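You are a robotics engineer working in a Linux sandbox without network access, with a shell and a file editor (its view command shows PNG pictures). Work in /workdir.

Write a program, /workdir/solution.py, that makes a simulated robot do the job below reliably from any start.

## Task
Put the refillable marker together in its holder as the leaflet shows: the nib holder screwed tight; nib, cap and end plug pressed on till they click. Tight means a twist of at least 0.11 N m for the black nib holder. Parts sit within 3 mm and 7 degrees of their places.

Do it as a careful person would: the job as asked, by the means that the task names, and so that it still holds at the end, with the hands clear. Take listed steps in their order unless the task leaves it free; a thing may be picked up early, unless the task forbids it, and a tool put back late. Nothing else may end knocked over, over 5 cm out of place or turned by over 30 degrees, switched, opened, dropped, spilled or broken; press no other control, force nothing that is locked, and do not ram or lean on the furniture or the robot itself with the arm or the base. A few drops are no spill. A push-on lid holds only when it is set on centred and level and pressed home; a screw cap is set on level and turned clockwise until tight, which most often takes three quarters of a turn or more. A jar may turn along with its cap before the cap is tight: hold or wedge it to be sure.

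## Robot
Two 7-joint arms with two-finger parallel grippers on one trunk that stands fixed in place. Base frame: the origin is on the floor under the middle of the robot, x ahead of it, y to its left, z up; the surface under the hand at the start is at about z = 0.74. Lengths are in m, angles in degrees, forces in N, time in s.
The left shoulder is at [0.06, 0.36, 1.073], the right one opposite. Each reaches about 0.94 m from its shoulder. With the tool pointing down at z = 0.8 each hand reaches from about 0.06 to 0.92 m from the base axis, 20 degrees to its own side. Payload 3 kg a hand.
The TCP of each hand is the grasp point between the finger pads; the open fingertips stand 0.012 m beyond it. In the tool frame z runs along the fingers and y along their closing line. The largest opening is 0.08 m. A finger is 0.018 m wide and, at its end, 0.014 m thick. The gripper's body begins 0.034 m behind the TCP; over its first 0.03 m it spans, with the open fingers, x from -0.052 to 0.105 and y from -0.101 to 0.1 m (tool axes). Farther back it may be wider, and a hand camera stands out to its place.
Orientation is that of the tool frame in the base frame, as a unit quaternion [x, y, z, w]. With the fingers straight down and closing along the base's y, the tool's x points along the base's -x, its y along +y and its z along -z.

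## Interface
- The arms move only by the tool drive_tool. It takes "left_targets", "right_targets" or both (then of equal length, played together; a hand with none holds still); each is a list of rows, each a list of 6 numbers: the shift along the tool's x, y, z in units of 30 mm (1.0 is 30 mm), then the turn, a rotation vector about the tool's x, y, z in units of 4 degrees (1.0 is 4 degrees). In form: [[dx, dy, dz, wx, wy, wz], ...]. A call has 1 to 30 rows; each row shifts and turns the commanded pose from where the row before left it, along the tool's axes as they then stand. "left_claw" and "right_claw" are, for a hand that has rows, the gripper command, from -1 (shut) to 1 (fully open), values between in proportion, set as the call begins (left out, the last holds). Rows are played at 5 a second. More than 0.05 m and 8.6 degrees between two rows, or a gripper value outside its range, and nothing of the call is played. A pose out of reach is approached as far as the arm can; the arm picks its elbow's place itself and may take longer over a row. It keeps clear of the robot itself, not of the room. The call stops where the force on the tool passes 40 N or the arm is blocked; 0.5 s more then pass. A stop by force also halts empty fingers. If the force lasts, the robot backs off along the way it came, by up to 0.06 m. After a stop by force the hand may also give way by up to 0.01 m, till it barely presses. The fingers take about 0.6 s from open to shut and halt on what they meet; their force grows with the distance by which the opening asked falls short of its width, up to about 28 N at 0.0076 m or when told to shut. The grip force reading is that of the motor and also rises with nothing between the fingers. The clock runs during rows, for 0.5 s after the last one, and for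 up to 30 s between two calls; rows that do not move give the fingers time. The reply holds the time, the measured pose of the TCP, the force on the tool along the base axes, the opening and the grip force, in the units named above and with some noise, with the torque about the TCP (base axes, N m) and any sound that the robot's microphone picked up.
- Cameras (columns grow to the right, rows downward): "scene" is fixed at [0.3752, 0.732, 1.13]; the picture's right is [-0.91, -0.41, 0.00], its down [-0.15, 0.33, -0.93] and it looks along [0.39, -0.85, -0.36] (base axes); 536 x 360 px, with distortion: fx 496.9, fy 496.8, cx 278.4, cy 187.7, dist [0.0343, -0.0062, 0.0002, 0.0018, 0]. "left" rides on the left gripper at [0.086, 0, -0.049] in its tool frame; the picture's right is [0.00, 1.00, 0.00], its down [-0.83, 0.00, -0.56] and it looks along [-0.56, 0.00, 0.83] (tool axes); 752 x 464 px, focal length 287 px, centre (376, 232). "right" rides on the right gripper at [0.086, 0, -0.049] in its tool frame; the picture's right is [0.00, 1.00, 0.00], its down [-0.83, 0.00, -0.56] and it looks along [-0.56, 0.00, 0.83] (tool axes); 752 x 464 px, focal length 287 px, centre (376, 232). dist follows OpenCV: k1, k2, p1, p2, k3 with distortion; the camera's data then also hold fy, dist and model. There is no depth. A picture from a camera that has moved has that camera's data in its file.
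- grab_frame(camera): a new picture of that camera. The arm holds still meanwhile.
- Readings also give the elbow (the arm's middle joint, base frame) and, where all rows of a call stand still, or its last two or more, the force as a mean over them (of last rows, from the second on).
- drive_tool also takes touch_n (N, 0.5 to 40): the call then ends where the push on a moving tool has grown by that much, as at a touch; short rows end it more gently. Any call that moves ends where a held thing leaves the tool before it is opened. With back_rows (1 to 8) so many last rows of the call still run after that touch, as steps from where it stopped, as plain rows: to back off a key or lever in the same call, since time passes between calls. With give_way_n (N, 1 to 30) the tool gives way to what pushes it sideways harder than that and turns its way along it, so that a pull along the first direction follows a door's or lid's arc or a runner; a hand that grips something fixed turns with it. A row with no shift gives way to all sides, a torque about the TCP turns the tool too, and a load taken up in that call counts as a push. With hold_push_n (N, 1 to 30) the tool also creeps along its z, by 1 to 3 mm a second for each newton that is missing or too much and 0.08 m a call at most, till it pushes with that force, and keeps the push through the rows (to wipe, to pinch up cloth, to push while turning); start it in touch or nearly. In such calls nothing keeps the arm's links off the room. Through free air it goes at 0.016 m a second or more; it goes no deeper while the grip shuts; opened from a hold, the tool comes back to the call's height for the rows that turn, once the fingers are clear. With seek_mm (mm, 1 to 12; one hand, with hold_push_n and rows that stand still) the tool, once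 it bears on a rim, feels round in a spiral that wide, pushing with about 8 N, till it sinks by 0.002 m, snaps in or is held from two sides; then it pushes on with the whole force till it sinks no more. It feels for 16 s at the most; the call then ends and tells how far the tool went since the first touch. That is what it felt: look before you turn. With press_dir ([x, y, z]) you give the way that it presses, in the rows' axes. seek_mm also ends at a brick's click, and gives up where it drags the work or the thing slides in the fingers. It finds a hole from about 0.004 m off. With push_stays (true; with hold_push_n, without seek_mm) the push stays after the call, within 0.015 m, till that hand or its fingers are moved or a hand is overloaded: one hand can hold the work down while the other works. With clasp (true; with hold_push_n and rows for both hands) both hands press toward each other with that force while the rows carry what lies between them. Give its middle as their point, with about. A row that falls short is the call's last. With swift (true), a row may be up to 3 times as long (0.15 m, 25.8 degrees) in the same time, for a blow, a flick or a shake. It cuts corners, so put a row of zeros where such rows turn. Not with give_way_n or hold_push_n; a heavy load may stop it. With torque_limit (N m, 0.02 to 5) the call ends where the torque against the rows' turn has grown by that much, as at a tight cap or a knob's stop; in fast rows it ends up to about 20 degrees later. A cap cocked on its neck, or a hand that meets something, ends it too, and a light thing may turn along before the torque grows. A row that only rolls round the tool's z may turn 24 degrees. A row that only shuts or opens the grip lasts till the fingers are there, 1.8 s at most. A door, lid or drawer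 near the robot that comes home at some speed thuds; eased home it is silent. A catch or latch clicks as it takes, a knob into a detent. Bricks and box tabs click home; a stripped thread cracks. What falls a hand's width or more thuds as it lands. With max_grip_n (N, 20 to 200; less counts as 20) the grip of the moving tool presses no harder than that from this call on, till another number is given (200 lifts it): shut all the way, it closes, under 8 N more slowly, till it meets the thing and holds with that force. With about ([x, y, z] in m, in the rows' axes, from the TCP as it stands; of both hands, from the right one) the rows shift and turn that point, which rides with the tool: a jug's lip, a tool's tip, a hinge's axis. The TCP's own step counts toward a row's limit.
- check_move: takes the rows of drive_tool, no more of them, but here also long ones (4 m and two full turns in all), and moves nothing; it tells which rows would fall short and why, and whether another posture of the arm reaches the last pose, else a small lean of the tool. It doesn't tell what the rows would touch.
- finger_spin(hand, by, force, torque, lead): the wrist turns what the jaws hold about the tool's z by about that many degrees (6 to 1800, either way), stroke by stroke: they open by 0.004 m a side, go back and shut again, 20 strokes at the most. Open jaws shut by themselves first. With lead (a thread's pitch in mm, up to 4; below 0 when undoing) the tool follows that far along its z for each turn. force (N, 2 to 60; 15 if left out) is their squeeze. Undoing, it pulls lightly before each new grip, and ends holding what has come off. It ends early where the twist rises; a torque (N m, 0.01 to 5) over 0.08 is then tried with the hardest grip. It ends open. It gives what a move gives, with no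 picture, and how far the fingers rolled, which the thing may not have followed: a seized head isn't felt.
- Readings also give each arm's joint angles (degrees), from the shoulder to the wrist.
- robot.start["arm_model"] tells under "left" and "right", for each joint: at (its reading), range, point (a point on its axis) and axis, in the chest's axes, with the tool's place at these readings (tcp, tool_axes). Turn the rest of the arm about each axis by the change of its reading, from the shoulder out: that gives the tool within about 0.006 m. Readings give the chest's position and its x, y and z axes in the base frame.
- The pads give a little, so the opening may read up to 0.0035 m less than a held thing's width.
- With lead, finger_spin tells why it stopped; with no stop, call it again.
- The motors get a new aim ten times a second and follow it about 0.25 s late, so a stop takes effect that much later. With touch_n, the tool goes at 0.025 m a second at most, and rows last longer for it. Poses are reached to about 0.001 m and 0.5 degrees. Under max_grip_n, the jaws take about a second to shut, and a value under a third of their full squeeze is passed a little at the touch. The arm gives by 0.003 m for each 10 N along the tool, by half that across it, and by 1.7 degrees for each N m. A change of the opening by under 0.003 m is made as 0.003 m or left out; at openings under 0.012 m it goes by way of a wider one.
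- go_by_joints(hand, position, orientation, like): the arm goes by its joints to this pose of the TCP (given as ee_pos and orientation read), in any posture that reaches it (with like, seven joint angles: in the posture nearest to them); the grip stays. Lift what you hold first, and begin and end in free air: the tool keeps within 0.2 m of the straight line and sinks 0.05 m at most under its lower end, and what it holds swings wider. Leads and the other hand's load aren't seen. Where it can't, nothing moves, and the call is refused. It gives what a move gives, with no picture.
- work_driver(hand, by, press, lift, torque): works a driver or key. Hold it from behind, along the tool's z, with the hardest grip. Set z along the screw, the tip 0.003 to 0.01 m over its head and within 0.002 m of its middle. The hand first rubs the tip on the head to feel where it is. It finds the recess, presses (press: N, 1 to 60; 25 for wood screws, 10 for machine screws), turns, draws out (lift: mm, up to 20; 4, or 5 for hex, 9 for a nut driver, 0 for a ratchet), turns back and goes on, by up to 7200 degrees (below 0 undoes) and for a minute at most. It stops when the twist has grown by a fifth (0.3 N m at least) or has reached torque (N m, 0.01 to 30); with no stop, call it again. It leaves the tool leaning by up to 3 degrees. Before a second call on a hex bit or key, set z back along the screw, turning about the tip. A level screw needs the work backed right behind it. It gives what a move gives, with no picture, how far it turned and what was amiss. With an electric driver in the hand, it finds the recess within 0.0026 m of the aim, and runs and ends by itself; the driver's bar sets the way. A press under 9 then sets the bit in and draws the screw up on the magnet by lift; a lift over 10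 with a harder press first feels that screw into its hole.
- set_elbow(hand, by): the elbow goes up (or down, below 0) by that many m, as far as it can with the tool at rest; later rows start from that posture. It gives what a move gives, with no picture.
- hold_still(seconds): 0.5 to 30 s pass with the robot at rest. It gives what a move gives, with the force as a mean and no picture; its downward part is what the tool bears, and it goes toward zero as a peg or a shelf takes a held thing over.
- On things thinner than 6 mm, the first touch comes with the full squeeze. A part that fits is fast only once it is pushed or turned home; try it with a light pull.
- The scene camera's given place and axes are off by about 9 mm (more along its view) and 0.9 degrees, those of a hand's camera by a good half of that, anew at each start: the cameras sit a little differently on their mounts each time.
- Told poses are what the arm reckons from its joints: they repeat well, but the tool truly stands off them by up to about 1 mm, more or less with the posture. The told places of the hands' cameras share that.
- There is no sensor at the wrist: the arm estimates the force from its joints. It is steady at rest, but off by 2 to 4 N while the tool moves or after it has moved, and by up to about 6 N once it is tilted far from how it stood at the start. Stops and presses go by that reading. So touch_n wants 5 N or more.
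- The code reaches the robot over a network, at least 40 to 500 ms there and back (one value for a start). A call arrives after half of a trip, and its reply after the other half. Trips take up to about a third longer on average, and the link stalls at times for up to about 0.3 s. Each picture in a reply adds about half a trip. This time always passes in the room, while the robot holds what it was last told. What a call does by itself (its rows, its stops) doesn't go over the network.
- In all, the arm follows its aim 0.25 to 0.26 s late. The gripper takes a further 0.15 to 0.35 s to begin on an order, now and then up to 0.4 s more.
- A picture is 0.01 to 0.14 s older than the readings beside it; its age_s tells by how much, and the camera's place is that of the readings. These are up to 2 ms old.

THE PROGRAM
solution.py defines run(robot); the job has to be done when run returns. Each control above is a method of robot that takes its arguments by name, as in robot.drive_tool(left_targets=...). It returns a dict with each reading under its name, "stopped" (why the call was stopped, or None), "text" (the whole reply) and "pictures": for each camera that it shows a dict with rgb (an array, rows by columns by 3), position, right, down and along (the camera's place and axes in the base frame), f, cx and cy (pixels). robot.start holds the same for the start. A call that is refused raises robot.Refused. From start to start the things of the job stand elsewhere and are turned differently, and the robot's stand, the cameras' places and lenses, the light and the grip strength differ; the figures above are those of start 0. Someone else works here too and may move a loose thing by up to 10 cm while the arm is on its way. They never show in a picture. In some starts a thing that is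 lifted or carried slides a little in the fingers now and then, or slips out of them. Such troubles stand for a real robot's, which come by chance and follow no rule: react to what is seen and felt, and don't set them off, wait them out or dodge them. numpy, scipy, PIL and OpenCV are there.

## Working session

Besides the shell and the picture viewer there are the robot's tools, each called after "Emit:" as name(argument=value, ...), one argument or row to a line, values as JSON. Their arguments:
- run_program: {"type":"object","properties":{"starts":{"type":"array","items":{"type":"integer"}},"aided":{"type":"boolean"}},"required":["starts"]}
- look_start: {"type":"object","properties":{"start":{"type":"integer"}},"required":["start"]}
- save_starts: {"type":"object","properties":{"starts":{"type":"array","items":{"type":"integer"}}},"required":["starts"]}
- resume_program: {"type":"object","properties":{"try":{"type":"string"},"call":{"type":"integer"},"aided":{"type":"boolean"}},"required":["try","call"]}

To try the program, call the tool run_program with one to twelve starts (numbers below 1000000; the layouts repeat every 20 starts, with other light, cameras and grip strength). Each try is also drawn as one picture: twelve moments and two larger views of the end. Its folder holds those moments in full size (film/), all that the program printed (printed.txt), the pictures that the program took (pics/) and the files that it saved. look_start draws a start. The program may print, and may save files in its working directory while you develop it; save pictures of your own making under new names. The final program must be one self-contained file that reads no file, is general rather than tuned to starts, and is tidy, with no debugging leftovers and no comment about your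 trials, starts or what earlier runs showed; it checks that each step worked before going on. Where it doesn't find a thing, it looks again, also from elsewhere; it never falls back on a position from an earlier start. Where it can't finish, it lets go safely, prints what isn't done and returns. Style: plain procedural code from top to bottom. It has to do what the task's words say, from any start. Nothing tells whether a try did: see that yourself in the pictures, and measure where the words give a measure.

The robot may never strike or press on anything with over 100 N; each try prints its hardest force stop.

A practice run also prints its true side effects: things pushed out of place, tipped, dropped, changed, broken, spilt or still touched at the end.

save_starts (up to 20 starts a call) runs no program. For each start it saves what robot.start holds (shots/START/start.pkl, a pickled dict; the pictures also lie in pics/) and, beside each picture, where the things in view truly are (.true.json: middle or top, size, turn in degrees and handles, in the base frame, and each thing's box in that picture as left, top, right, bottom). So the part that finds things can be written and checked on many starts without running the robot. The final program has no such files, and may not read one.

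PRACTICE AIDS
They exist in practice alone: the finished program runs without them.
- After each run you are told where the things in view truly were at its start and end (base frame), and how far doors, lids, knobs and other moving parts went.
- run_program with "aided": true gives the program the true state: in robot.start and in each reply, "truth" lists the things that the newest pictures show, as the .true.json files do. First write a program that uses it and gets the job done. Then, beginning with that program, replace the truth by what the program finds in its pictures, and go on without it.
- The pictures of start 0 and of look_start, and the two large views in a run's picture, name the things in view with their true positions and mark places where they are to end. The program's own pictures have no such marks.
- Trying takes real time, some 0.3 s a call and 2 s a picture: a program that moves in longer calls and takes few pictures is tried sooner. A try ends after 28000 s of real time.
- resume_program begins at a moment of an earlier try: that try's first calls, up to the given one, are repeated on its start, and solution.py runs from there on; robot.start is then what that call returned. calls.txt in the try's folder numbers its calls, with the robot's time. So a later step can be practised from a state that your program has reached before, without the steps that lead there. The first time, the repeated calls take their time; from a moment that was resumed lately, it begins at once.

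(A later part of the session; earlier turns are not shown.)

View /workdir/m1.png

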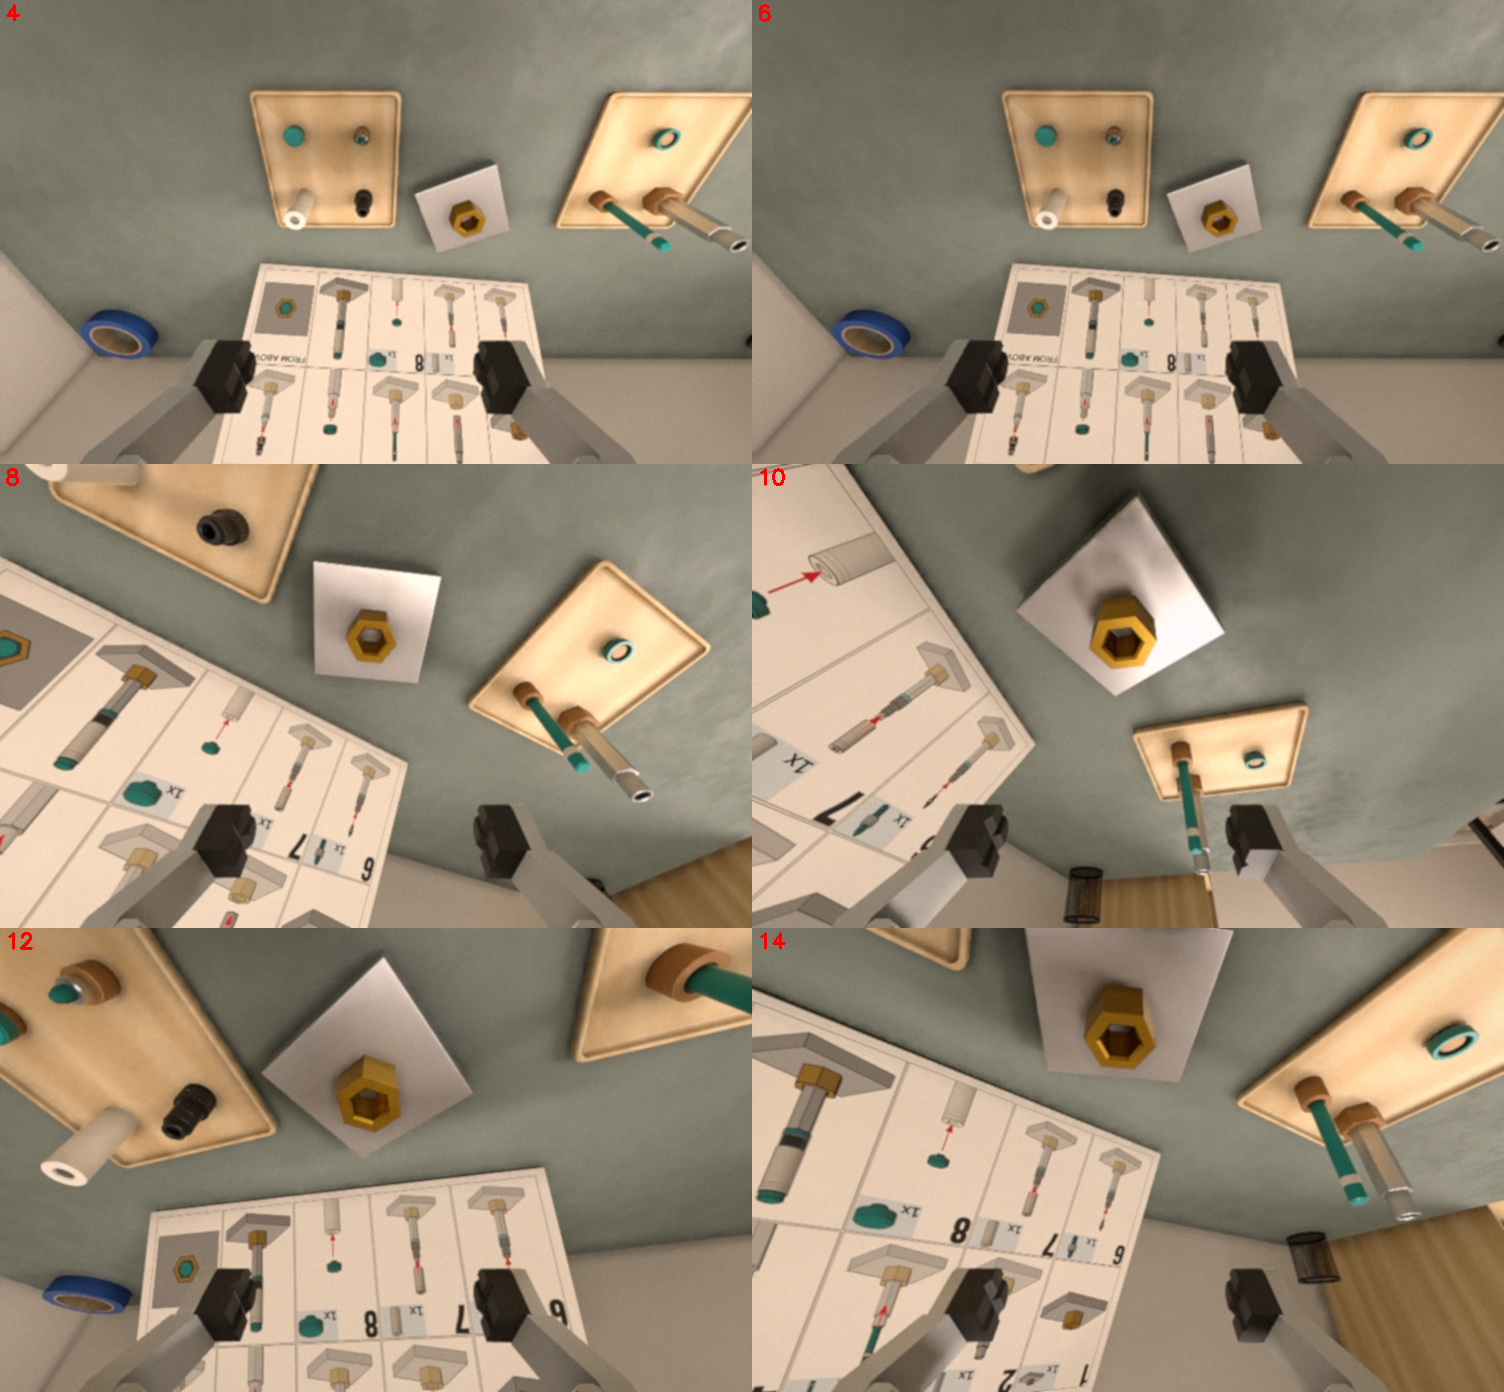

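```bash
cd /workdir && wc -l src/*.py && cat src/a_head.py
```

```text
  253 src/a_head.py
  288 src/b_see.py
  138 src/c_move.py
  465 src/d_job.py
 1144 total
"""Puts the refillable marker together in its holder.

The left hand sets the barrel, the cartridge and the collar; the right hand screws on the nib
holder and presses on the nib, the cap and the end plug. Everything is found with the hand
cameras: colours give the rough place, and a fit of the thing's outline to the picture's edges
gives the exact one. A part that slips is sought again; one that has fallen over is passed from
hand to hand to stand it up.
"""
from types import SimpleNamespace

import cv2
import numpy as np
from scipy.optimize import least_squares
from scipy.spatial.transform import Rotation

# ---------------------------------------------------------------------------------------------
# The things. Shapes are in mm, about an upright axis, from the foot; 0 sides means round.
#   pieces: solids (sides, from z, to z, radius there, radius here)
#   rings:  edges (sides, z, radius, which half shows: 1 the far one, -1 the near one, 0 all)
#   marks:  colours (kind, z, radius) that show when it stands in its place
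#   hue:    a mark that shows however the part lies
#   socket: the solids in which the part stands on its tray
# The rest is in m, N and degrees.
#   symmetry: the turn after which a thing that is not round looks the same
#   tilts: the angles of its axis at which it can come to rest
#   rest, home: height of the foot over the table, on the tray and in the marker
#   grip, width: where over the foot it is held, and how thick it is there
#   push: the force that seats it
#   entered: how near it must come to its seat before it may be let go
#   tips, shoulder: the opening at which the fingertips bear on it, and how far over its foot
#   locks: it is home only once it has clicked or come tight
#   thread, pitch: how far it screws down, in all and in one turn

HOLDER = dict(
    name='holder', rest=0.0, symmetry=180,
    pieces=[(4, 0, 20.9, 49.8, 49.8), (6, 20.9, 47, 17.9, 17.9)],
    rings=[(4, 20.7, 49.85, 0), (6, 21.2, 17.9, 0), (6, 46.8, 17.9, 0), (6, 47.2, 11.8, 0)],
    marks=[('brass', 47, 15), ('brass', 47, 16), ('grey', 21, 42)])
BARREL = dict(
    name='barrel', hand='left', tilts=(0, 90), hue=('grey', 50, 4), symmetry=60,
    rest=0.005, home=0.022, grip=0.081, width=0.020, push=8, entered=0.004, tips=0.0, shoulder=0.105,
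    pieces=[(6, 0, 85, 10.05, 10.05), (0, 85, 105, 8.1, 8.1)],
    rings=[(6, 0.1, 9.9, 0), (6, 85.5, 9.8, 0), (0, 105.3, 7.9, 1), (0, 104.8, 6.05, 1), (0, 105.3, 6.1, -1)],
    marks=[('dark', 105, 2), ('brown', 10, 15), ('wood', 0, 28)], socket=[(6, 0, 20, 15, 15)])
CARTRIDGE = dict(
    name='cartridge', hand='left', tilts=(0, 90), hue=('teal', 54, 2),
    rest=0.005, home=0.034, grip=0.110, width=0.011, push=28, entered=0.080, tips=0.0, shoulder=0.108,
    pieces=[(0, 0, 108, 5.38, 5.38)],
    rings=[(0, 0.5, 5.2, 0), (0, 11.1, 5.4, 0), (0, 17.1, 5.3, 0), (0, 90.5, 5.7, 0), (0, 96.6, 5.45, 0),
           (0, 107.8, 5.1, 1)],
    marks=[('teal', 30, 2), ('teal', 65, 2), ('teal', 107, 2), ('wood', 0, 22)], socket=[(0, 0, 20, 10.4, 10.4)])
COLLAR = dict(
    name='collar', hand='left', tilts=(0,), hue=('teal', 7, 10),
    rest=0.010, home=0.107, grip=0.010, width=0.023, push=16, entered=0.017, tips=0.018, shoulder=0.008,
    pieces=[(0, 0, 8, 11.7, 11.7)],
    rings=[(0, 0.45, 11.7, 0), (0, 8.1, 11.6, 1), (0, 7.65, 8.4, -1)],
    marks=[('teal', 8, 10), ('teal', 6, 10.5), ('wood', 5, 2), ('wood', -5, 22)], socket=[])
NIB_HOLDER = dict(
    name='nib holder', hand='right', tilts=(0, 98), hue=('dark', 20, 5), locks=True, thread=0.006, pitch=0.002,
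    rest=0.005, home=0.115, grip=0.031, width=0.018, push=8, entered=0.003,
    pieces=[(0, 0, 16, 11.7, 11.7), (0, 16, 36, 9, 9), (0, 36, 42, 7.05, 7.05)],
    rings=[(0, 0.2, 11.7, 0), (0, 16, 11.4, 1), (0, 35.9, 8.8, 1), (0, 41.9, 6.9, 1)],
    marks=[('dark', 4, 8), ('dark', 22, 6), ('dark', 41, 4), ('light', 0, 24)], socket=[])
NIB = dict(
    name='nib', hand='right', tilts=(0, 90), hue=('teal', 7, 1), locks=True,
    rest=0.007, home=0.143, grip=0.027, width=0.011, push=30, entered=0.006, tips=0.008, shoulder=0.022,
    pieces=[(0, 0, 14, 3.47, 3.47), (0, 14, 22, 5.74, 5.74), (0, 22, 28, 3.5, 3.5), (0, 28, 34, 3.65, 1.35)],
    rings=[(0, 0.45, 3.4, 0), (0, 13.9, 5.75, 0), (0, 22.2, 5.6, 1), (0, 22.1, 3.55, 0)],
    marks=[('teal', 26, 1), ('brown', 2, 8), ('wood', 0, 20)], socket=[(0, -2, 14, 9.1, 9.1)])
CAP = dict(
    name='cap', hand='right', tilts=(0, 90, 180), hue=('grey', 30, 6), locks=True,
    rest=0.005, home=0.131, grip=0.045, width=0.024, push=30, entered=0.010, tips=0.0, shoulder=0.060,
    pieces=[(0, 0, 60, 12.1, 12.1)],
    rings=[(0, 0, 9.1, 0), (0, 0.35, 12.2, 0), (0, 60.1, 11.9, 0), (0, 59.7, 5.1, -1), (0, 59.3, 5, 1)],
    marks=[('grey', 45, 6), ('white', 60, 8.5), ('wood', 0, 22), ('wood', 0, 30)], socket=[])
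PLUG = dict(
    name='end plug', hand='right', tilts=(0, 180), hue=('teal', 10, 5), locks=True,
    rest=0.007, home=0.186, grip=0.019, width=0.021, push=30, entered=0.003, tips=0.0, shoulder=0.014,
    pieces=[(0, 0, 5, 4.8, 4.8), (0, 5, 12, 10.6, 10.6), (0, 12, 14, 10.6, 9.6)],
    rings=[(0, 0, 4.8, 0), (0, 4.9, 10.6, 0), (0, 14, 9.6, 1)],
    marks=[('teal', 14, 2), ('teal', 14, 8), ('wood', 0, 24)], socket=[(0, -2, 5, 10.2, 10.2)])
PARTS = [BARREL, CARTRIDGE, COLLAR, NIB_HOLDER, NIB, CAP, PLUG]

# Edges of a finger's dark pad, in mm and tool axes, with y counted from the pad's face.
PAD_EDGES = [((8.3, 1.6, 9.8), (8.3, 8.1, 9.8)), ((9.7, 9.2, -6.1), (9.7, 9.2, 5.9)),
             ((-7.4, 7.4, -7), (7.6, 7.4, -7)), ((-6.8, 1, -6.7), (-6.8, 7, -6.7)),
             ((-8.4, 0.3, -6.6), (-8.4, 0.3, -1.6))]

# Boxes (low corner, high corner) round the gripper's body and its open fingers, in tool axes.
GRIPPER_BOXES = np.array([[(-0.055, -0.105, -0.3), (0.11, 0.105, -0.034)], [(-0.012, -0.05, -0.034), (0.012, 0.05, 0.012)]])

# Places are given for the left hand, and mirrored for the right one. A lookout is x, y, z, yaw.
SHOULDER = np.array([0.06, 0.36, 1.073])
PARKING = np.array([0.50, 0.36, 1.02])
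MEETING = np.array([0.47, 0.0, 1.03])
LOOKOUTS = [(0.60, 0.12, 1.03, 0), (0.62, 0.26, 1.03, 10), (0.60, 0.0, 1.03, -30), (0.48, 0.14, 1.03, 0)]
BENCH_MIDDLE, BENCH_HALF = (0.66, 0.0), (0.22, 0.45)
BENCH_COLOUR = np.array([130, 134, 121])    # every picture's colours are scaled to give the bench this one
TABLE = 0.74

# Joint angles with the elbow up, away from the room's walls: the fingers point down, or toward the other hand.
FINGERS_DOWN = [0, -15, 0, 143, 0, 52, 0]
FINGERS_INWARD = [0, -10, 0, 140, 80, 65, -100]

WIDE = 0.052         # opening with which the fingers pass round a part
SPRING = 0.0005      # m that the arm's aim lies beyond the tool for each N of push
TURNING_GRIP = 27    # N; so gripped, the nib holder comes tight but does not take the holder along
TIGHT = 0.16         # N m; the 0.11 asked for, with a margin
NUDGES = np.array([(0, 0), (-1, 0), (1, 0), (0, 0), (0, 1), (0, -1), (-2, 0), (2, 0)]) * 0.0015    # ahead, to the left

DOWN = np.diag([-1.0, 1.0, -1.0])
UP = np.array([0.0, 0.0, 1.0])


class NotDone(Exception):
    """A step could not be finished."""


class Slipped(NotDone):
    """The held part has left the fingers."""


# ---------------------------------------------------------------------------------------------
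# Geometry. A frame is (axes, origin). A pose is (x, y, z, tilt about x, tilt about y, yaw).

def turn(rotvec):
    return Rotation.from_rotvec(rotvec).as_matrix()


def frame_of(pose):
    return turn([pose[3], pose[4], 0]) @ turn([0, 0, pose[5]]), np.array(pose[:3])


def pose_of(frame):
    axes, origin = frame
    tilt = np.cross(UP, axes[:, 2])
    tilt *= np.arccos(np.clip(axes[2, 2], -1, 1)) / max(np.linalg.norm(tilt), 1e-9)
    level = turn(-tilt) @ axes
    return np.r_[origin, tilt[:2], np.arctan2(level[1, 0], level[0, 0])]


def upright(pose):
    return np.hypot(pose[3], pose[4]) < np.radians(20)


def compose(outer, inner):
    return outer[0] @ inner[0], outer[1] + outer[0] @ inner[1]


def relative(outer, frame):
    return outer[0].T @ frame[0], outer[0].T @ (frame[1] - outer[1])


def lattice(half, step):
    """The points of a grid that reaches `half` to each side of zero."""
    axes = [np.arange(-h, h + step / 2, step) for h in half]
    return np.stack(np.meshgrid(*axes), -1).reshape(-1, len(half))


def corners(sides):
    return 2 * np.pi * (np.arange(sides) + 0.5 * (sides == 4)) / sides


def circle(angles, radius, z):
    return np.c_[radius * np.cos(angles), radius * np.sin(angles), np.full(len(angles), z)]


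def height(thing):
    return max(piece[2] for piece in thing['pieces']) / 1000


def surface(shape):
    """Points all over the shape, in m."""
    return np.vstack([circle(corners(8), radius, z) for _, z0, z1, r0, r1 in shape['pieces']
                      for z, radius in np.linspace((z0, r0), (z1, r1), 8)]) / 1000


def hidden(pieces, points, eye):
    """Tells which points lie behind or in one of the solids, seen from the eye."""
    out = np.zeros(len(points), bool)
    for sides, z0, z1, r0, r1 in pieces:
        n = sides or 24
        shrink = 1.0 if sides else np.cos(np.pi / n)
        slope = (r1 - r0) / (z1 - z0) * shrink
        normals = np.vstack([circle(corners(n) + np.pi / n, 1, -slope), UP, -UP])
        limits = np.r_[np.full(n, r0 * shrink - slope * z0 - 0.3), z1 - 0.8, -z0 - 0.5]
        rate = (eye - points) @ normals.T
        along = (limits - points @ normals.T) / np.where(np.abs(rate) < 1e-9, 1e-9, rate)
        out |= np.where(rate < 0, along, 0).max(1) < np.where(rate < 0, 1, along).min(1).clip(None, 1)
    return out


def outline(shape, eye, gap):
    """Points on the shape's visible edges, `gap` apart, and the edges' directions there."""
    lines = list(shape.get('lines', []))
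    points, tangents = [], []
    for sides, z, radius, half in shape['rings']:
        if sides:
            ends = circle(corners(sides), radius / np.cos(np.pi / sides), z)
            lines += [(0.92 * a + 0.08 * b, 0.08 * a + 0.92 * b) for a, b in zip(ends, np.roll(ends, 1, 0))]
        else:
            angles = corners(max(12, int(2 * np.pi * radius / gap)))
            angles = angles[half * (circle(angles, 1, 0) @ eye) <= 0]
            points.append(circle(angles, radius, z))
            tangents.append(circle(angles + np.pi / 2, 1, 0))
    for sides, z0, z1, r0, r1 in shape['pieces']:
        level = r0 + (r1 - r0) / (z1 - z0) * (eye[2] - z0)
        if sides:
            facing = circle(corners(sides) + np.pi / sides, 1, 0) @ eye > level
            angles, widen = corners(sides)[facing != np.roll(facing, 1)], 1 / np.cos(np.pi / sides)
        elif abs(level) < np.hypot(*eye[:2]):
            angles = np.arctan2(eye[1], eye[0]) + np.array([-1, 1]) * np.arccos(level / np.hypot(*eye[:2]))
            widen = 1
        else:
            continue
        lines += zip(circle(angles, r0 * widen, z0), circle(angles, r1 * widen, z1))
    for a, b in lines:
        length = np.linalg.norm(b - a)
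        count = max(1, int(length / gap))
        points.append(a + np.outer((np.arange(count) + 0.5) / count, b - a))
        tangents.append(np.tile((b - a) / length, (count, 1)))
    points, tangents = np.vstack(points), np.vstack(tangents)
    seen = ~hidden(shape['pieces'], points, eye)
    return points[seen], tangents[seen]


def on_tray(part):
    """The part together with the socket in which it stands."""
    rings = [(sides, z, radius, 0) for sides, z0, z1, radius, _ in part['socket'] for z in (z0, z1)]
    return dict(part, pieces=part['pieces'] + part['socket'], rings=part['rings'] + rings)


def off_tray(part, rest):
    """The part as it stands anywhere else, with its foot `rest` over the table."""
    marks = [mark for mark in part['marks'] if mark[0] not in ('wood', 'brown', 'light')]
    return dict(part, rest=rest, marks=marks)


def holder_with(parts):
    """The holder together with the parts that sit in it."""
    pieces = [(sides, z0 + 1000 * part['home'], z1 + 1000 * part['home'], r0, r1)
              for part in parts for sides, z0, z1, r0, r1 in part['pieces']]
    rings = [(sides, z + 1000 * part['home'], radius, half)
             for part in parts for sides, z, radius, half in part['rings']]
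    return dict(HOLDER, pieces=HOLDER['pieces'] + pieces, rings=HOLDER['rings'] + rings)


def pad_shape(opening):
    face = np.array([0, 500 * opening, 0])
    return dict(pieces=[], rings=[], lines=[((face + a) * side, (face + b) * side)
                                            for side in ([1, 1, 1], [1, -1, 1]) for a, b in PAD_EDGES])
```

```bash
cd /workdir && cat src/b_see.py
```

```text
# ---------------------------------------------------------------------------------------------
# Pictures. A mount is the camera's place and rotation vector in the tool's frame.

def picture_frame(picture):
    return np.array([picture['right'], picture['down'], picture['along']]).T, np.array(picture['position'])


def make_view(picture, told_mount, mount, balance, opening):
    """A picture made ready for measuring, with the tool's frame at that moment."""
    axes, eye = picture_frame(picture)
    axes = axes @ turn(told_mount[3:]).T
    raw = cv2.GaussianBlur(picture['rgb'].astype(np.float32), (0, 0), 0.7)
    rgb = raw * balance.astype(np.float32)
    red = np.log((rgb[..., 0] + 5) / (rgb[..., 1] + 5))
    yellow = np.log((rgb[..., 1] + 5) / (rgb[..., 2] + 5))
    bright = rgb.mean(2)
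    warm = red + yellow + 0.12 * ramp(raw[..., 0], 235, 250)
    pale = rgb[..., 2] / (cv2.blur(rgb[..., 2], (81, 81)) + 1)
    colours = dict(
        teal=ramp(red, -0.15, -0.35),
        brass=ramp(yellow, 0.45, 0.8) * ramp(red, 0.0, 0.1),
        brown=ramp(red, 0.18, 0.27) * ramp(yellow, 0.3, 0.4),
        wood=ramp(warm, 0.2, 0.35) * ramp(bright, 50, 70),
        grey=ramp(red + yellow, 0.45, 0.25) * ramp(red, -0.25, -0.12) * ramp(bright, 60, 85),
        white=ramp(pale, 0.75, 1.3) * ramp(red + yellow, 0.45, 0.3) * ramp(red, -0.25, -0.12),
        dark=ramp(bright, 80, 50) * ramp(red, -0.35, -0.15),
        light=ramp(bright, 55, 80))
    return SimpleNamespace(
        image=16 * np.sqrt(rgb + 8), colours=colours, median=np.median(raw, (0, 1)), opening=opening, mount=mount,
        tool=(axes, eye - axes @ told_mount[:3]),
        f=picture['f'], centre=np.array([picture['cx'], picture['cy']]))


def ramp(values, zero, one):
    return np.clip((values - zero) / (one - zero), 0, 1)


def camera(view, mount=None):
    mount = view.mount if mount is None else mount
    axes, origin = view.tool
    return axes @ turn(mount[3:]), origin + axes @ mount[:3]


def project(view, points, mount=None):
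    axes, eye = camera(view, mount)
    ahead = (points - eye) @ axes
    return view.f * ahead[..., :2] / np.maximum(ahead[..., 2:], 1e-3) + view.centre


def sample(image, pixels):
    """The image's values at pixels of any array shape."""
    flat = pixels.reshape(-1, 2).astype(np.float32)
    padded = np.vstack([flat, np.zeros((-len(flat) % 1024, 2), np.float32)]).reshape(-1, 1024, 2)
    values = cv2.remap(image, padded, None, cv2.INTER_LINEAR, borderMode=cv2.BORDER_REPLICATE)
    return values.reshape(-1, *image.shape[2:])[:len(flat)].reshape(*pixels.shape[:-1], *image.shape[2:])


def in_picture(view, pixels):
    return np.all((pixels > 3) & (pixels < np.array(view.image.shape[1::-1]) - 4), axis=-1)


def contour(view, shape, frame, screens=(), mount=None, gap=1.5):
    """The shape's visible edge points (m, its own axes), their pixels and the normals there.

    `screens` lists (pieces, frame) of whatever may stand in the way.
    """
    axes, origin = frame
    eye = camera(view, mount)[1]
    points, tangents = outline(shape, 1000 * (eye - origin) @ axes, gap)
    places = points / 1000 @ axes.T + origin
    pixels = project(view, places, mount)
    steps = project(view, places + 1e-4 * tangents @ axes.T, mount) - pixels
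    normals = steps[:, ::-1] * [1, -1] / np.maximum(np.linalg.norm(steps, axis=1, keepdims=True), 1e-9)
    seen = in_picture(view, pixels)
    for pieces, (their_axes, their_origin) in screens:
        seen &= ~hidden(pieces, 1000 * (places - their_origin) @ their_axes, 1000 * (eye - their_origin) @ their_axes)
    return points[seen] / 1000, pixels[seen], normals[seen]


def nearest_edges(view, pixels, normals, reach):
    """For each pixel the best edge along its normal, and how clear that edge is (0 to 1)."""
    offsets = np.arange(-reach - 1, reach + 1.01, 0.5)
    line = pixels[:, None] + offsets[:, None] * normals[:, None]
    sideways = (normals[:, ::-1] * [1, -1])[:, None]
    profile = sum(sample(view.image, line + k * sideways) for k in (-1, 0, 1)) / 3
    slope = np.linalg.norm(profile[:, 2:] - profile[:, :-2], axis=2)
    before, here, after, offsets = slope[:, :-2], slope[:, 1:-1], slope[:, 2:], offsets[2:-2]
    merit = here * np.exp(-(offsets / reach) ** 2) * (here >= before) * (here > after)
    best = np.arange(len(pixels)), merit.argmax(1)
    offset = offsets[best[1]] + 0.25 * (before - after)[best] / np.minimum((before - 2 * here + after)[best], -1e-6)
    found = merit[best] > 0
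    return pixels + (offset * found)[:, None] * normals, ramp(here[best], 2, 10) * found


def edge_score(view, shape, pose, shifts, screens=(), span=1, gap=2.5):
    """How well the outline lies within `span` pixels of edges at each shift of the pose (0 to 1)."""
    axes, origin = frame_of(pose)
    points, _, normals = contour(view, shape, (axes, origin), screens, gap=gap)
    if len(points) < 8:
        return np.zeros(len(shifts))
    pixels = project(view, points @ axes.T + origin + shifts[:, None])
    step = sample(view.image, pixels + span * normals) - sample(view.image, pixels - span * normals)
    return (np.minimum(np.linalg.norm(step, axis=-1) / 28, 1) * in_picture(view, pixels)).mean(1)


def best_shift(pose, shifts, scores):
    return np.r_[pose[:3] + shifts[scores.argmax()], pose[3:]], scores.max()


def search(view, shape, pose, shifts, screens=(), weights=1.0):
    """Tries the shifts of the pose; gives the pose that lies best on edges, and its score."""
    return best_shift(pose, shifts, weights * edge_score(view, shape, pose, shifts, screens))


def refine(views, shape, pose, freedom, screens=(), told_mount=None):
    """Fits the pose to the edges, changing each number by about its freedom at most.

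    With `told_mount` the camera's mount is fitted too, by the finger pads as well.
    Gives the pose, the mount and the share of the outline that lies on a clear edge.
    """
    x = np.r_[pose, views[0].mount]
    expected = np.r_[pose, x[6:] if told_mount is None else told_mount]
    spread = np.r_[freedom, np.repeat([0, 0] if told_mount is None else [0.006, 0.01], 3)]
    free = np.flatnonzero(spread)
    matches = []

    def misfit(x):
        moving = frame_of(x[:6])
        return np.concatenate([
            ((project(view, points @ (fixed or moving)[0].T + (fixed or moving)[1], x[6:]) - edges) * normals).sum(1)
            for view, fixed, points, normals, edges, _ in matches])

    for reach in (3, 2, 2, 1.5, 1.5):
        matches.clear()
        for view in views:
            traces = [(None, contour(view, shape, frame_of(x[:6]), screens, x[6:]))]
            if told_mount is not None:
                traces.append((view.tool, contour(view, pad_shape(view.opening), view.tool, (), x[6:], 0.75)))
            matches += [(view, fixed, points, normals, *nearest_edges(view, pixels, normals, reach))
                        for fixed, (points, pixels, normals) in traces if len(points) >= 8]
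        if not matches:
            return x[:6], x[6:], 0.0
        clarity = np.concatenate([match[5] for match in matches])
        for _ in range(3):
            error = misfit(x)
            change = np.array([misfit(x + 1e-5 * np.eye(12)[k]) - error for k in free]).T * spread[free] / 1e-5
            weighted = change.T * clarity / (1 + (error / (0.4 * reach)) ** 2) ** 2 / 2.25
            x[free] -= spread[free] * np.linalg.solve(weighted @ change + np.eye(len(free)),
                                                      weighted @ error + (x - expected)[free] / spread[free])
    return x[:6], x[6:], float(np.mean(clarity * (np.abs(misfit(x)) < 0.8)))


def colour_score(view, marks, places):
    """How well a thing's colours show if its foot is at each of the places (0 to 1)."""
    score = np.ones(len(places))
    for kind, z, radius in marks:
        pixels = project(view, places[:, None] + circle(corners(12), radius, z) / 1000)
        score *= (sample(view.colours[kind], pixels) * in_picture(view, pixels)).mean(1)
    return score ** (1 / len(marks))


def locate(view, thing, middle, half, screens=()):
    """The pose of the thing, standing upright within `half` of `middle`, or None."""
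    places = middle + lattice((*half, 0), 0.0025)
    colours = colour_score(view, thing['marks'], places)
    best, best_merit = None, 0.28
    for _ in range(6):
        if colours.max() < 0.4:
            break
        place = places[colours.argmax()]
        colours[np.linalg.norm(places - place, axis=1) < 0.009] = 0
        shifts = lattice((0.004, 0.004, 0), 0.001)
        weights = np.sqrt(colour_score(view, thing['marks'], place + shifts))
        pose = max((search(view, thing, np.r_[place, 0, 0, np.radians(yaw)], shifts, screens, weights)
                    for yaw in range(0, thing.get('symmetry', 1), 5)), key=lambda result: result[1])[0]
        tilt = 0.01 * ('grip' in thing)
        pose, _, fit = refine([view], thing, pose, [0.003, 0.003, 0, tilt, tilt, 0.05], screens)
        merit = fit * colour_score(view, thing['marks'], pose[None, :3])[0]
        view.merits = getattr(view, 'merits', []) + [(round(fit, 2), round(merit / max(fit, 1e-6), 2), pose[:2].round(3))]  # DEBUG
        if merit > best_merit:
            best, best_merit = pose, merit
    return best


def locate_along(view, part, pose, lowest, highest, screens=()):
    """The part's pose if it is at `pose` or shifted along its own axis within the bounds, or None."""
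    axis = frame_of(pose)[0][:, 2]
    best, _, merit = refine([view], part, pose, [0.0005, 0.0005, 0.0003, 0.005, 0.005, 0.02], screens)
    view.fits = [(round(merit, 2), 0)]  # DEBUG
    merit += 0.04
    for shift in np.arange(lowest, highest + 0.001, 0.004):
        shifts = np.outer(np.arange(-0.002, 0.0021, 0.0005), axis)
        start = search(view, part, np.r_[pose[:3] + shift * axis, pose[3:]], shifts, screens)[0]
        shifted, _, fit = refine([view], part, start, [0.0005, 0.0005, 0.002, 0.005, 0.005, 0.02], screens)
        view.fits.append((round(fit, 2), round(1000 * float(shifted[2] - pose[2]), 1)))  # DEBUG
        if fit > merit:
            best, merit = shifted, fit
    return best if merit > 0.36 else None


def but_worst(scores):
    """The mean over the views without the worst one, in which the thing may be hidden."""
    return np.sort(scores, 0)[1:].mean(0)


def resting_poses(views, part, tilt, middle, holder):
    """For each way that the part may point at this tilt: its likeliest pose near `middle`, and its score."""
    places = np.r_[middle, holder[2]] + lattice((0.05, 0.05, 0), 0.004)
    on_holder = np.abs((places - holder[:3]) @ frame_of(holder)[0]).max(1) < 0.05
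    places[:, 2] += np.where(on_holder, 0.021, 0.002) - (surface(part) @ turn([0, tilt, 0])[2]).min()
    kind, z, radius = part['hue']
    hue = but_worst([colour_score(view, [(kind, z * np.cos(tilt), radius)], places) for view in views])
    places, hue = places[hue > 0.3], hue[hue > 0.3]
    if len(places) == 0:
        return
    shifts, gap = places - places.mean(0), 2 + 50 * height(part)
    headings = np.radians(range(0, part.get('symmetry', 1), 15))
    for heading in corners(int(12 + 600 * height(part))) if np.sin(tilt) > 0.5 else headings:
        ahead = np.array([np.cos(heading), np.sin(heading), 0])
        foot = places.mean(0) - ahead * np.sin(tilt) * z / 1000
        pose = np.r_[foot, tilt * np.cross(UP, ahead)[:2], heading + np.radians(30)]
        edges = but_worst([edge_score(view, part, pose, shifts, (), 2, gap) for view in views])
        yield best_shift(pose, shifts, np.sqrt(hue) * edges)


def locate_fallen(views, part, middle, half, holder):
    """The pose of the part, however it has come to rest within about `half` of `middle`, or None."""
    best, best_merit = None, 0
    views[-1].fallen = []  # DEBUG
    for tilt in np.radians(part['tilts']):
        rough = [result for offset in lattice(half, 0.1)
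                 for result in resting_poses(views, part, tilt, middle + offset, holder)]
        for pose, _ in sorted(rough, key=lambda result: -result[1])[:15]:
            for _ in range(3):
                pose, _, fit = refine(views, part, pose, [0.003, 0.003, 0.003, 0.05, 0.05, 0.1])
            merit = (fit - 0.46) * sum(len(contour(view, part, frame_of(pose))[0]) for view in views)
            views[-1].fallen.append((round(merit), round(fit, 2), (1000 * pose[:3]).round().tolist(), frame_of(pose)[0][:, 2].round(2).tolist()))  # DEBUG
            if merit > best_merit:
                best, best_merit = pose, merit
    return best


def mount_by_pads(views, mount):
    """The rough mount at which the dark finger pads lie where the pictures show them."""
    mount = np.array(mount)
    for half, step in (((0.012, 0.012, 0.022), 0.001), ((0.001, 0.001, 0.001), 0.00025)):
        shifts = lattice(half, step) @ turn(mount[3:]).T
        score = 0
        for view in views:
            axes, origin = view.tool
            points, pixels, normals = contour(view, pad_shape(view.opening), view.tool, (), mount, 2.5)
            middles = [0.009, 0, -0.008] + np.outer(np.sign(points[:, 1]), [0, view.opening / 2 + 0.0045, 0])
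            outward = np.sign(((pixels - project(view, middles @ axes.T + origin, mount)) * normals).sum(1))
            normals = normals * outward[:, None] * (1 + 1000 * step)
            pixels = project(view, (points - shifts[:, None]) @ axes.T + origin, mount)
            grey = view.image.mean(2)
            score += np.clip((sample(grey, pixels + normals) - sample(grey, pixels - normals)) / 30, -1, 1).mean(1)
        mount[:3] += shifts[score.argmax()]
    return mount


def fit_mount(views, poses, told_mount):
    """The mount and the holder's pose that agree with all the views, and how well they do.

    `poses` holds the holder's pose as each view alone gave it.
    """
    spread = np.array([0.05, 0.05, 0.004, 1e-6, 1e-6, 0.3, 0.006, 0.006, 0.006, 0.01, 0.01, 0.01])
    start = np.r_[poses[-1], told_mount]
    traces = []
    for view, pose in zip(views, poses):
        pose = np.r_[pose[:5], pose[5] + np.pi * np.round((start[5] - pose[5]) / np.pi)]
        traces.append((view, None, *contour(view, HOLDER, frame_of(pose), gap=6)[:2]))
        traces.append((view, view.tool, *contour(view, pad_shape(view.opening), view.tool)[:2]))

    def misfit(steps):
        x = start + steps * spread
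        errors = [steps]
        for view, fixed, points, pixels in traces:
            axes, origin = fixed or frame_of(x[:6])
            errors.append((project(view, points @ axes.T + origin, x[6:]) - pixels).ravel() / 3)
        return np.concatenate(errors)

    x = start + least_squares(misfit, np.zeros(12)).x * spread
    for view in views:
        view.mount = x[6:]
    return refine(views, HOLDER, np.r_[x[:3], 0, 0, x[5]], [0.05, 0.05, 0.004, 0, 0, 0.3], told_mount=told_mount)
```

```bash
cd /workdir && cat src/c_move.py; cat dev/build.sh; cat dev/tail.py
```

```text
# ---------------------------------------------------------------------------------------------
# Moving. A hand keeps its last reading, its camera's mount and the poses of what it has seen.

def make_hand(robot, name):
    hand = SimpleNamespace(robot=robot, name=name, side=np.array([1, 1 if name == 'left' else -1, 1]),
                           level=TABLE, balance=np.ones(3), seen={}, part=None, held=None, locked=False)
    take_reading(hand, robot.start)
    picture = robot.start['pictures'][name]
    axes, origin = relative((hand.axes, hand.place), picture_frame(picture))
    hand.told_mount = hand.mount = np.r_[origin, Rotation.from_matrix(axes).as_rotvec()]
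    return hand


def take_reading(hand, reply):
    hand.place = np.array(reply[hand.name + '_ee_pos'])
    hand.axes = Rotation.from_quat(reply[hand.name + '_orientation']).as_matrix()
    hand.push = reply[hand.name + '_force'][2]
    hand.opening = reply[hand.name + '_opening']
    hand.locked |= 'snap' in str(reply.get('heard'))
    if hand.held is not None and (hand.opening < 0.003 or 'left the tool' in str(reply['stopped'])):
        hand.held = None
        raise Slipped(f"the {hand.part['name']} slipped out of the fingers")


def drive(hand, rows, **options):
    """Plays the rows; tells whether they ran to their end."""
    reply = hand.robot.drive_tool(**{hand.name + '_targets': rows}, **options)
    take_reading(hand, reply)
    return not reply['stopped']


def set_opening(hand, opening, force=200):
    drive(hand, [[0] * 6], max_grip_n=force, **{hand.name + '_claw': opening / 0.04 - 1})


def move(hand, place, axes=None, step=0.03, turn_step=7, **options):
    """Moves the tool in a straight line; tells whether it went all the way."""
    shift = place - hand.place
    rotvec = np.zeros(3) if axes is None else Rotation.from_matrix(hand.axes.T @ axes).as_rotvec()
    count = 1 + int(max(np.linalg.norm(shift) / step, np.degrees(np.linalg.norm(rotvec)) / turn_step))
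    rows = [(np.r_[shift @ hand.axes @ turn(rotvec * k / count) / 0.03, np.degrees(rotvec) / 4] / count).tolist()
            for k in range(count)]
    return all(drive(hand, rows[first:first + 30], **options) for first in range(0, count, 30))


def settle(hand, place, axes):
    """Takes out what the last move left short."""
    for _ in range(6):
        if np.linalg.norm((hand.place - place) / [0.0005, 0.0005, 0.0012]) < 1:
            break
        move(hand, place, axes)


def travel(hand, place, axes, floor):
    """Goes to the pose through free air; any long way is made no lower than `floor`."""
    legs = [(place, axes)]
    if np.linalg.norm((place - hand.place)[:2]) > 0.005 or np.abs(axes - hand.axes).max() > 0.15:
        if place[2] < floor:
            legs.insert(0, (np.r_[place[:2], floor], axes))
        if hand.place[2] < floor:
            legs.insert(0, (np.r_[hand.place[:2], floor], hand.axes))
    for leg in legs:
        if not move(hand, *leg):
            raise NotDone(f'the {hand.name} arm was stopped on its way')


def swing_to(hand, place, axes, posture):
    """Goes to the pose by the joints, keeping near the posture."""
    reply = hand.robot.go_by_joints(hand=hand.name, position=place.tolist(),
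                                    orientation=Rotation.from_matrix(axes).as_quat().tolist(), like=posture)
    take_reading(hand, reply)
    if reply['stopped']:
        raise NotDone(f'the {hand.name} arm was stopped on its way')


def press(hand, goal, limit):
    """Pushes down toward the goal and a little past it, until a click or a force of `limit`."""
    for _ in range(40):
        way = goal - hand.place
        if hand.locked or hand.push > limit or way[2] > 0.005:
            break
        shift = np.r_[0.7 * np.clip(way[:2], -0.001, 0.001), np.clip(way[2] + 0.002, -0.02, -0.002)]
        if not move(hand, hand.place + shift, step=0.004, touch_n=max(limit, 12)):
            break


def open_fingers(hand):
    """Eases the push, and then opens."""
    move(hand, hand.place + UP * SPRING * max(0, hand.push - 2))
    hand.held = None
    set_opening(hand, WIDE)


def let_go(hand):
    open_fingers(hand)
    move(hand, hand.place + 0.04 * UP)


def park(hand):
    """Takes the hand aside and turns it back, by way of the middle of the wrist's range."""
    floor = TABLE + height(holder_with(PARTS)) + 0.035
    if hand.axes[2, 2] > -0.8:
        swing_to(hand, PARKING * hand.side, DOWN, FINGERS_DOWN)
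    if hand.axes[0, 0] > 0:
        travel(hand, np.r_[hand.place[:2], max(hand.place[2], floor)], wrist_midway(hand, hand.place), floor)
    travel(hand, PARKING * hand.side, DOWN, floor)


def tool_axes(yaw, lean):
    """The tool pointing down, turned by `yaw`, with its fingers swung forward by `lean`."""
    return turn([0, 0, yaw]) @ turn([0, -lean, 0]) @ DOWN


def bearing(hand, place):
    x, y, _ = place[:3] - SHOULDER * hand.side
    return np.arctan2(y, x)


def wrist_midway(hand, place):
    """The tool's axes from which any turn about the vertical can be made the short way round."""
    return tool_axes(bearing(hand, place) - np.radians(45) * hand.side[1], 0)


def lean_to_reach(hand, place, yaw):
    """The least lean that leaves the arm some bend; never so slight that it tips a gripped part."""
    for lean in np.radians([0, *range(11, 36)]):
        along = tool_axes(yaw, lean)[:, 2]
        wrist = place - 0.207 * along - SHOULDER * hand.side
        if np.hypot(wrist @ along, np.linalg.norm(np.cross(wrist, along)) - 0.088) < 0.71:
            break
    return lean


def nearest_turn(angle, period, wanted):
    """Of the angles that are whole periods from `angle`, the one nearest to `wanted`."""
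    return angle + period * np.round((wanted - angle) / period)

#!/bin/sh
cd /workdir
if [ "$1" = clean ]; then cat src/[a-e]_*.py | grep -v '# DEBUG' > solution.py; else cat src/[a-e]_*.py $1 dev/tail.py > solution.py; fi
python3 -m pyflakes solution.py 2>/dev/null; python3 -c "import ast;ast.parse(open('solution.py').read())"; wc -l solution.py


# ---- debug tail
import pickle, time, traceback, functools
_LOG, _OUT, _STACK, _T = [], [], [], {}
def _say(*a): _OUT.append('  ' * len(_STACK) + ' '.join(str(x) for x in a))
def _fmt(x):
    if isinstance(x, dict): return x.get('name', '?')
    if isinstance(x, SimpleNamespace): return getattr(x, 'name', 'v')[0]
    if isinstance(x, np.ndarray) and x.shape == (6,): return '%s %s' % ((x[:3] * 1000).round(1).tolist(), np.degrees(x[3:]).round(1).tolist())
    if isinstance(x, np.ndarray) and x.ndim == 1: return str((x * 1000).round(1).tolist())
    if isinstance(x, (float, np.floating)): return '%.4f' % x
    if isinstance(x, tuple): return '(' + ', '.join(_fmt(y) for y in x) + ')'
    if isinstance(x, (list, np.ndarray)): return '..'
    return str(x)
def _wrap(name):
    f = globals()[name]
    @functools.wraps(f)
    def g(*a, **k):
        _say('>', name, *[_fmt(x) for x in a]); _STACK.append(name); _T[name] = _T.get(name, 0) + 1
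        try: r = f(*a, **k)
        finally: _STACK.pop()
        if name == 'choose_grip': _T['clear'] = min(_T.get('clear', 99), round(1000 * float(a[0].clear), 1))
        if name == 'check_grip' and a[0].held is not None:
            h = a[0]; sl = -(h.axes @ h.held[1])[2] - h.part['grip'] - 0.009 * np.sin(h.lean)
            if abs(sl) > 0.0025: _T.setdefault('slid', {})[h.part['name']] = round(1000 * float(sl))
        if r is not None or name in ('spot', 'standing_proud', 'locate_along'):
            v = a[0] if hasattr(a[0], 'image') else getattr(a[0], 'view', None) if isinstance(a[0], SimpleNamespace) else None
            extra = ''
            if name == 'spot': extra = sorted([(float(x), float(y)) for x, y, _ in getattr(v, 'merits', [])], key=lambda m: -m[0] * m[1])[:2]; v.merits = []
            if name == 'locate_along': extra = [(float(x), y) for x, y in v.fits[:1] + sorted(v.fits[1:])[::-1][:2]]
            _say('<', name, _fmt(r), extra)
        if name == 'locate_fallen':
            shown = []
            for m in sorted(a[0][-1].fallen)[::-1]:
                if len(shown) < 3 and all(np.abs(np.subtract(m[2], o[2])).max() > 5 for o in shown): shown.append(m); _say('   ', m)
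        return r
    globals()[name] = g
for _n in 'calibrate survey fit_part pick_up line_up lower_in screw_tight standing_proud press_with_fingertips set_down seek look_closely lift_fallen hand_over stand_up locate_fallen go_home let_go leave_in_marker press spot locate_along choose_grip fit_mount check_grip settle'.split() + globals().get('_MORE', []):
    if _n in globals(): _wrap(_n)
_look = look
def look(hand):
    _look(hand); _LOG[-1].update(told=hand.told_mount, mount=hand.mount, level=hand.level, balance=hand.balance, held=hand.held, seen=dict(hand.seen), part=(hand.part or {}).get('name'))
class _Proxy:
    def __init__(s, robot): s.r = robot; s.start = robot.start; s.Refused = robot.Refused; s.last = robot.start; s.n = 0; s.prev = {}
    def truth(s, r):
        out = ''
        _T['elbow'] = max(_T.get('elbow', 0), *[round(abs(r.get(h + '_elbow', [0, 0])[1]), 2) for h in ('left', 'right')])
        for t in r.get('truth', []):
            if 'tray' in t['name'] or 'leaflet' in t['name']: continue
            k = (*t['centre'][:2], t['foot_top_z'][0], t['tilt'])
            if 'nib holder' in t['name'] and 'screw_tight' in _STACK: out += ' nhyaw %d' % t['yaw']
            if t['name'] in s.prev and np.abs(np.subtract(k, s.prev[t['name']])).max() > 0.0005: out += ' {%s %d %d %d t%d}' % (t['name'].replace('nib holder', 'NH').split()[-1], *[round(1000 * x) for x in k[:3]], k[3])
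            s.prev[t['name']] = k
        return out
    def drive_tool(s, **k):
        r = s.last = s.r.drive_tool(**k); s.n += 1; h = 'left' if 'left_targets' in k else 'right'
        e = np.round(Rotation.from_matrix(Rotation.from_quat(r[h + '_orientation']).as_matrix() @ DOWN.T).as_euler('xyz', degrees=True), 1)
        _say(s.n, 't%.0f' % r['time_s'], h[0], np.round(np.array(r[h + '_ee_pos']) * 1000, 1).tolist(), e.tolist(), 'F', r[h + '_force'], 'Mz', r[h + '_moment'][2], 'op', r[h + '_opening'], r[h + '_gripper_force'],
             ('STOP ' + r['stopped'].replace('the force on the tool changed by as much as was asked', 'TOUCH')[:90].split(';')[0]) if r['stopped'] else '', r.get('heard') or '', s.truth(r))
        return r
    def grab_frame(s, camera):
        r = s.r.grab_frame(camera=camera); s.n += 1
        P = dict(r['pictures'][camera]); P['png'] = cv2.imencode('.png', P.pop('rgb'))[1]
        _LOG.append(dict(tag='%d:%s' % (s.n, '/'.join(_STACK)), n=s.n, hand=camera, pic=P, truth=r.get('truth', []), last={k: v for k, v in s.last.items() if k not in ('pictures', 'truth', 'arm_model')}))
        _say(s.n, 'picture', s.truth(r))
        return r
    def __getattr__(s, name):
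        def call(**k):
            r = s.last = getattr(s.r, name)(**k); s.n += 1; h = k.get('hand', 'left'); _say(s.n, name, h, np.round(np.array(r[h + '_ee_pos']) * 1000, 1).tolist(), r[h + '_joint angles'], 'op', r[h + '_opening'], r.get('stopped'), s.truth(r)); return r
        return call
_run = run
def run(robot):
    try: _run(_Proxy(robot))
    except Exception: print(traceback.format_exc()[-600:])
    finally:
        print({k: v for k, v in _T.items() if k in ('pick_up', 'choose_grip', 'lower_in', 'press_with_fingertips', 'fit_mount', 'check_grip', 'slid', 'standing_proud', 'elbow', 'seek', 'stand_up', 'clear') and v != dict(pick_up=7, choose_grip=7, lower_in=7, fit_mount=2, check_grip=21, standing_proud=16).get(k)})
        open('full.txt', 'w').write('\n'.join(_OUT) + '\n'); pickle.dump(_LOG, open('log.pkl', 'wb'))
```

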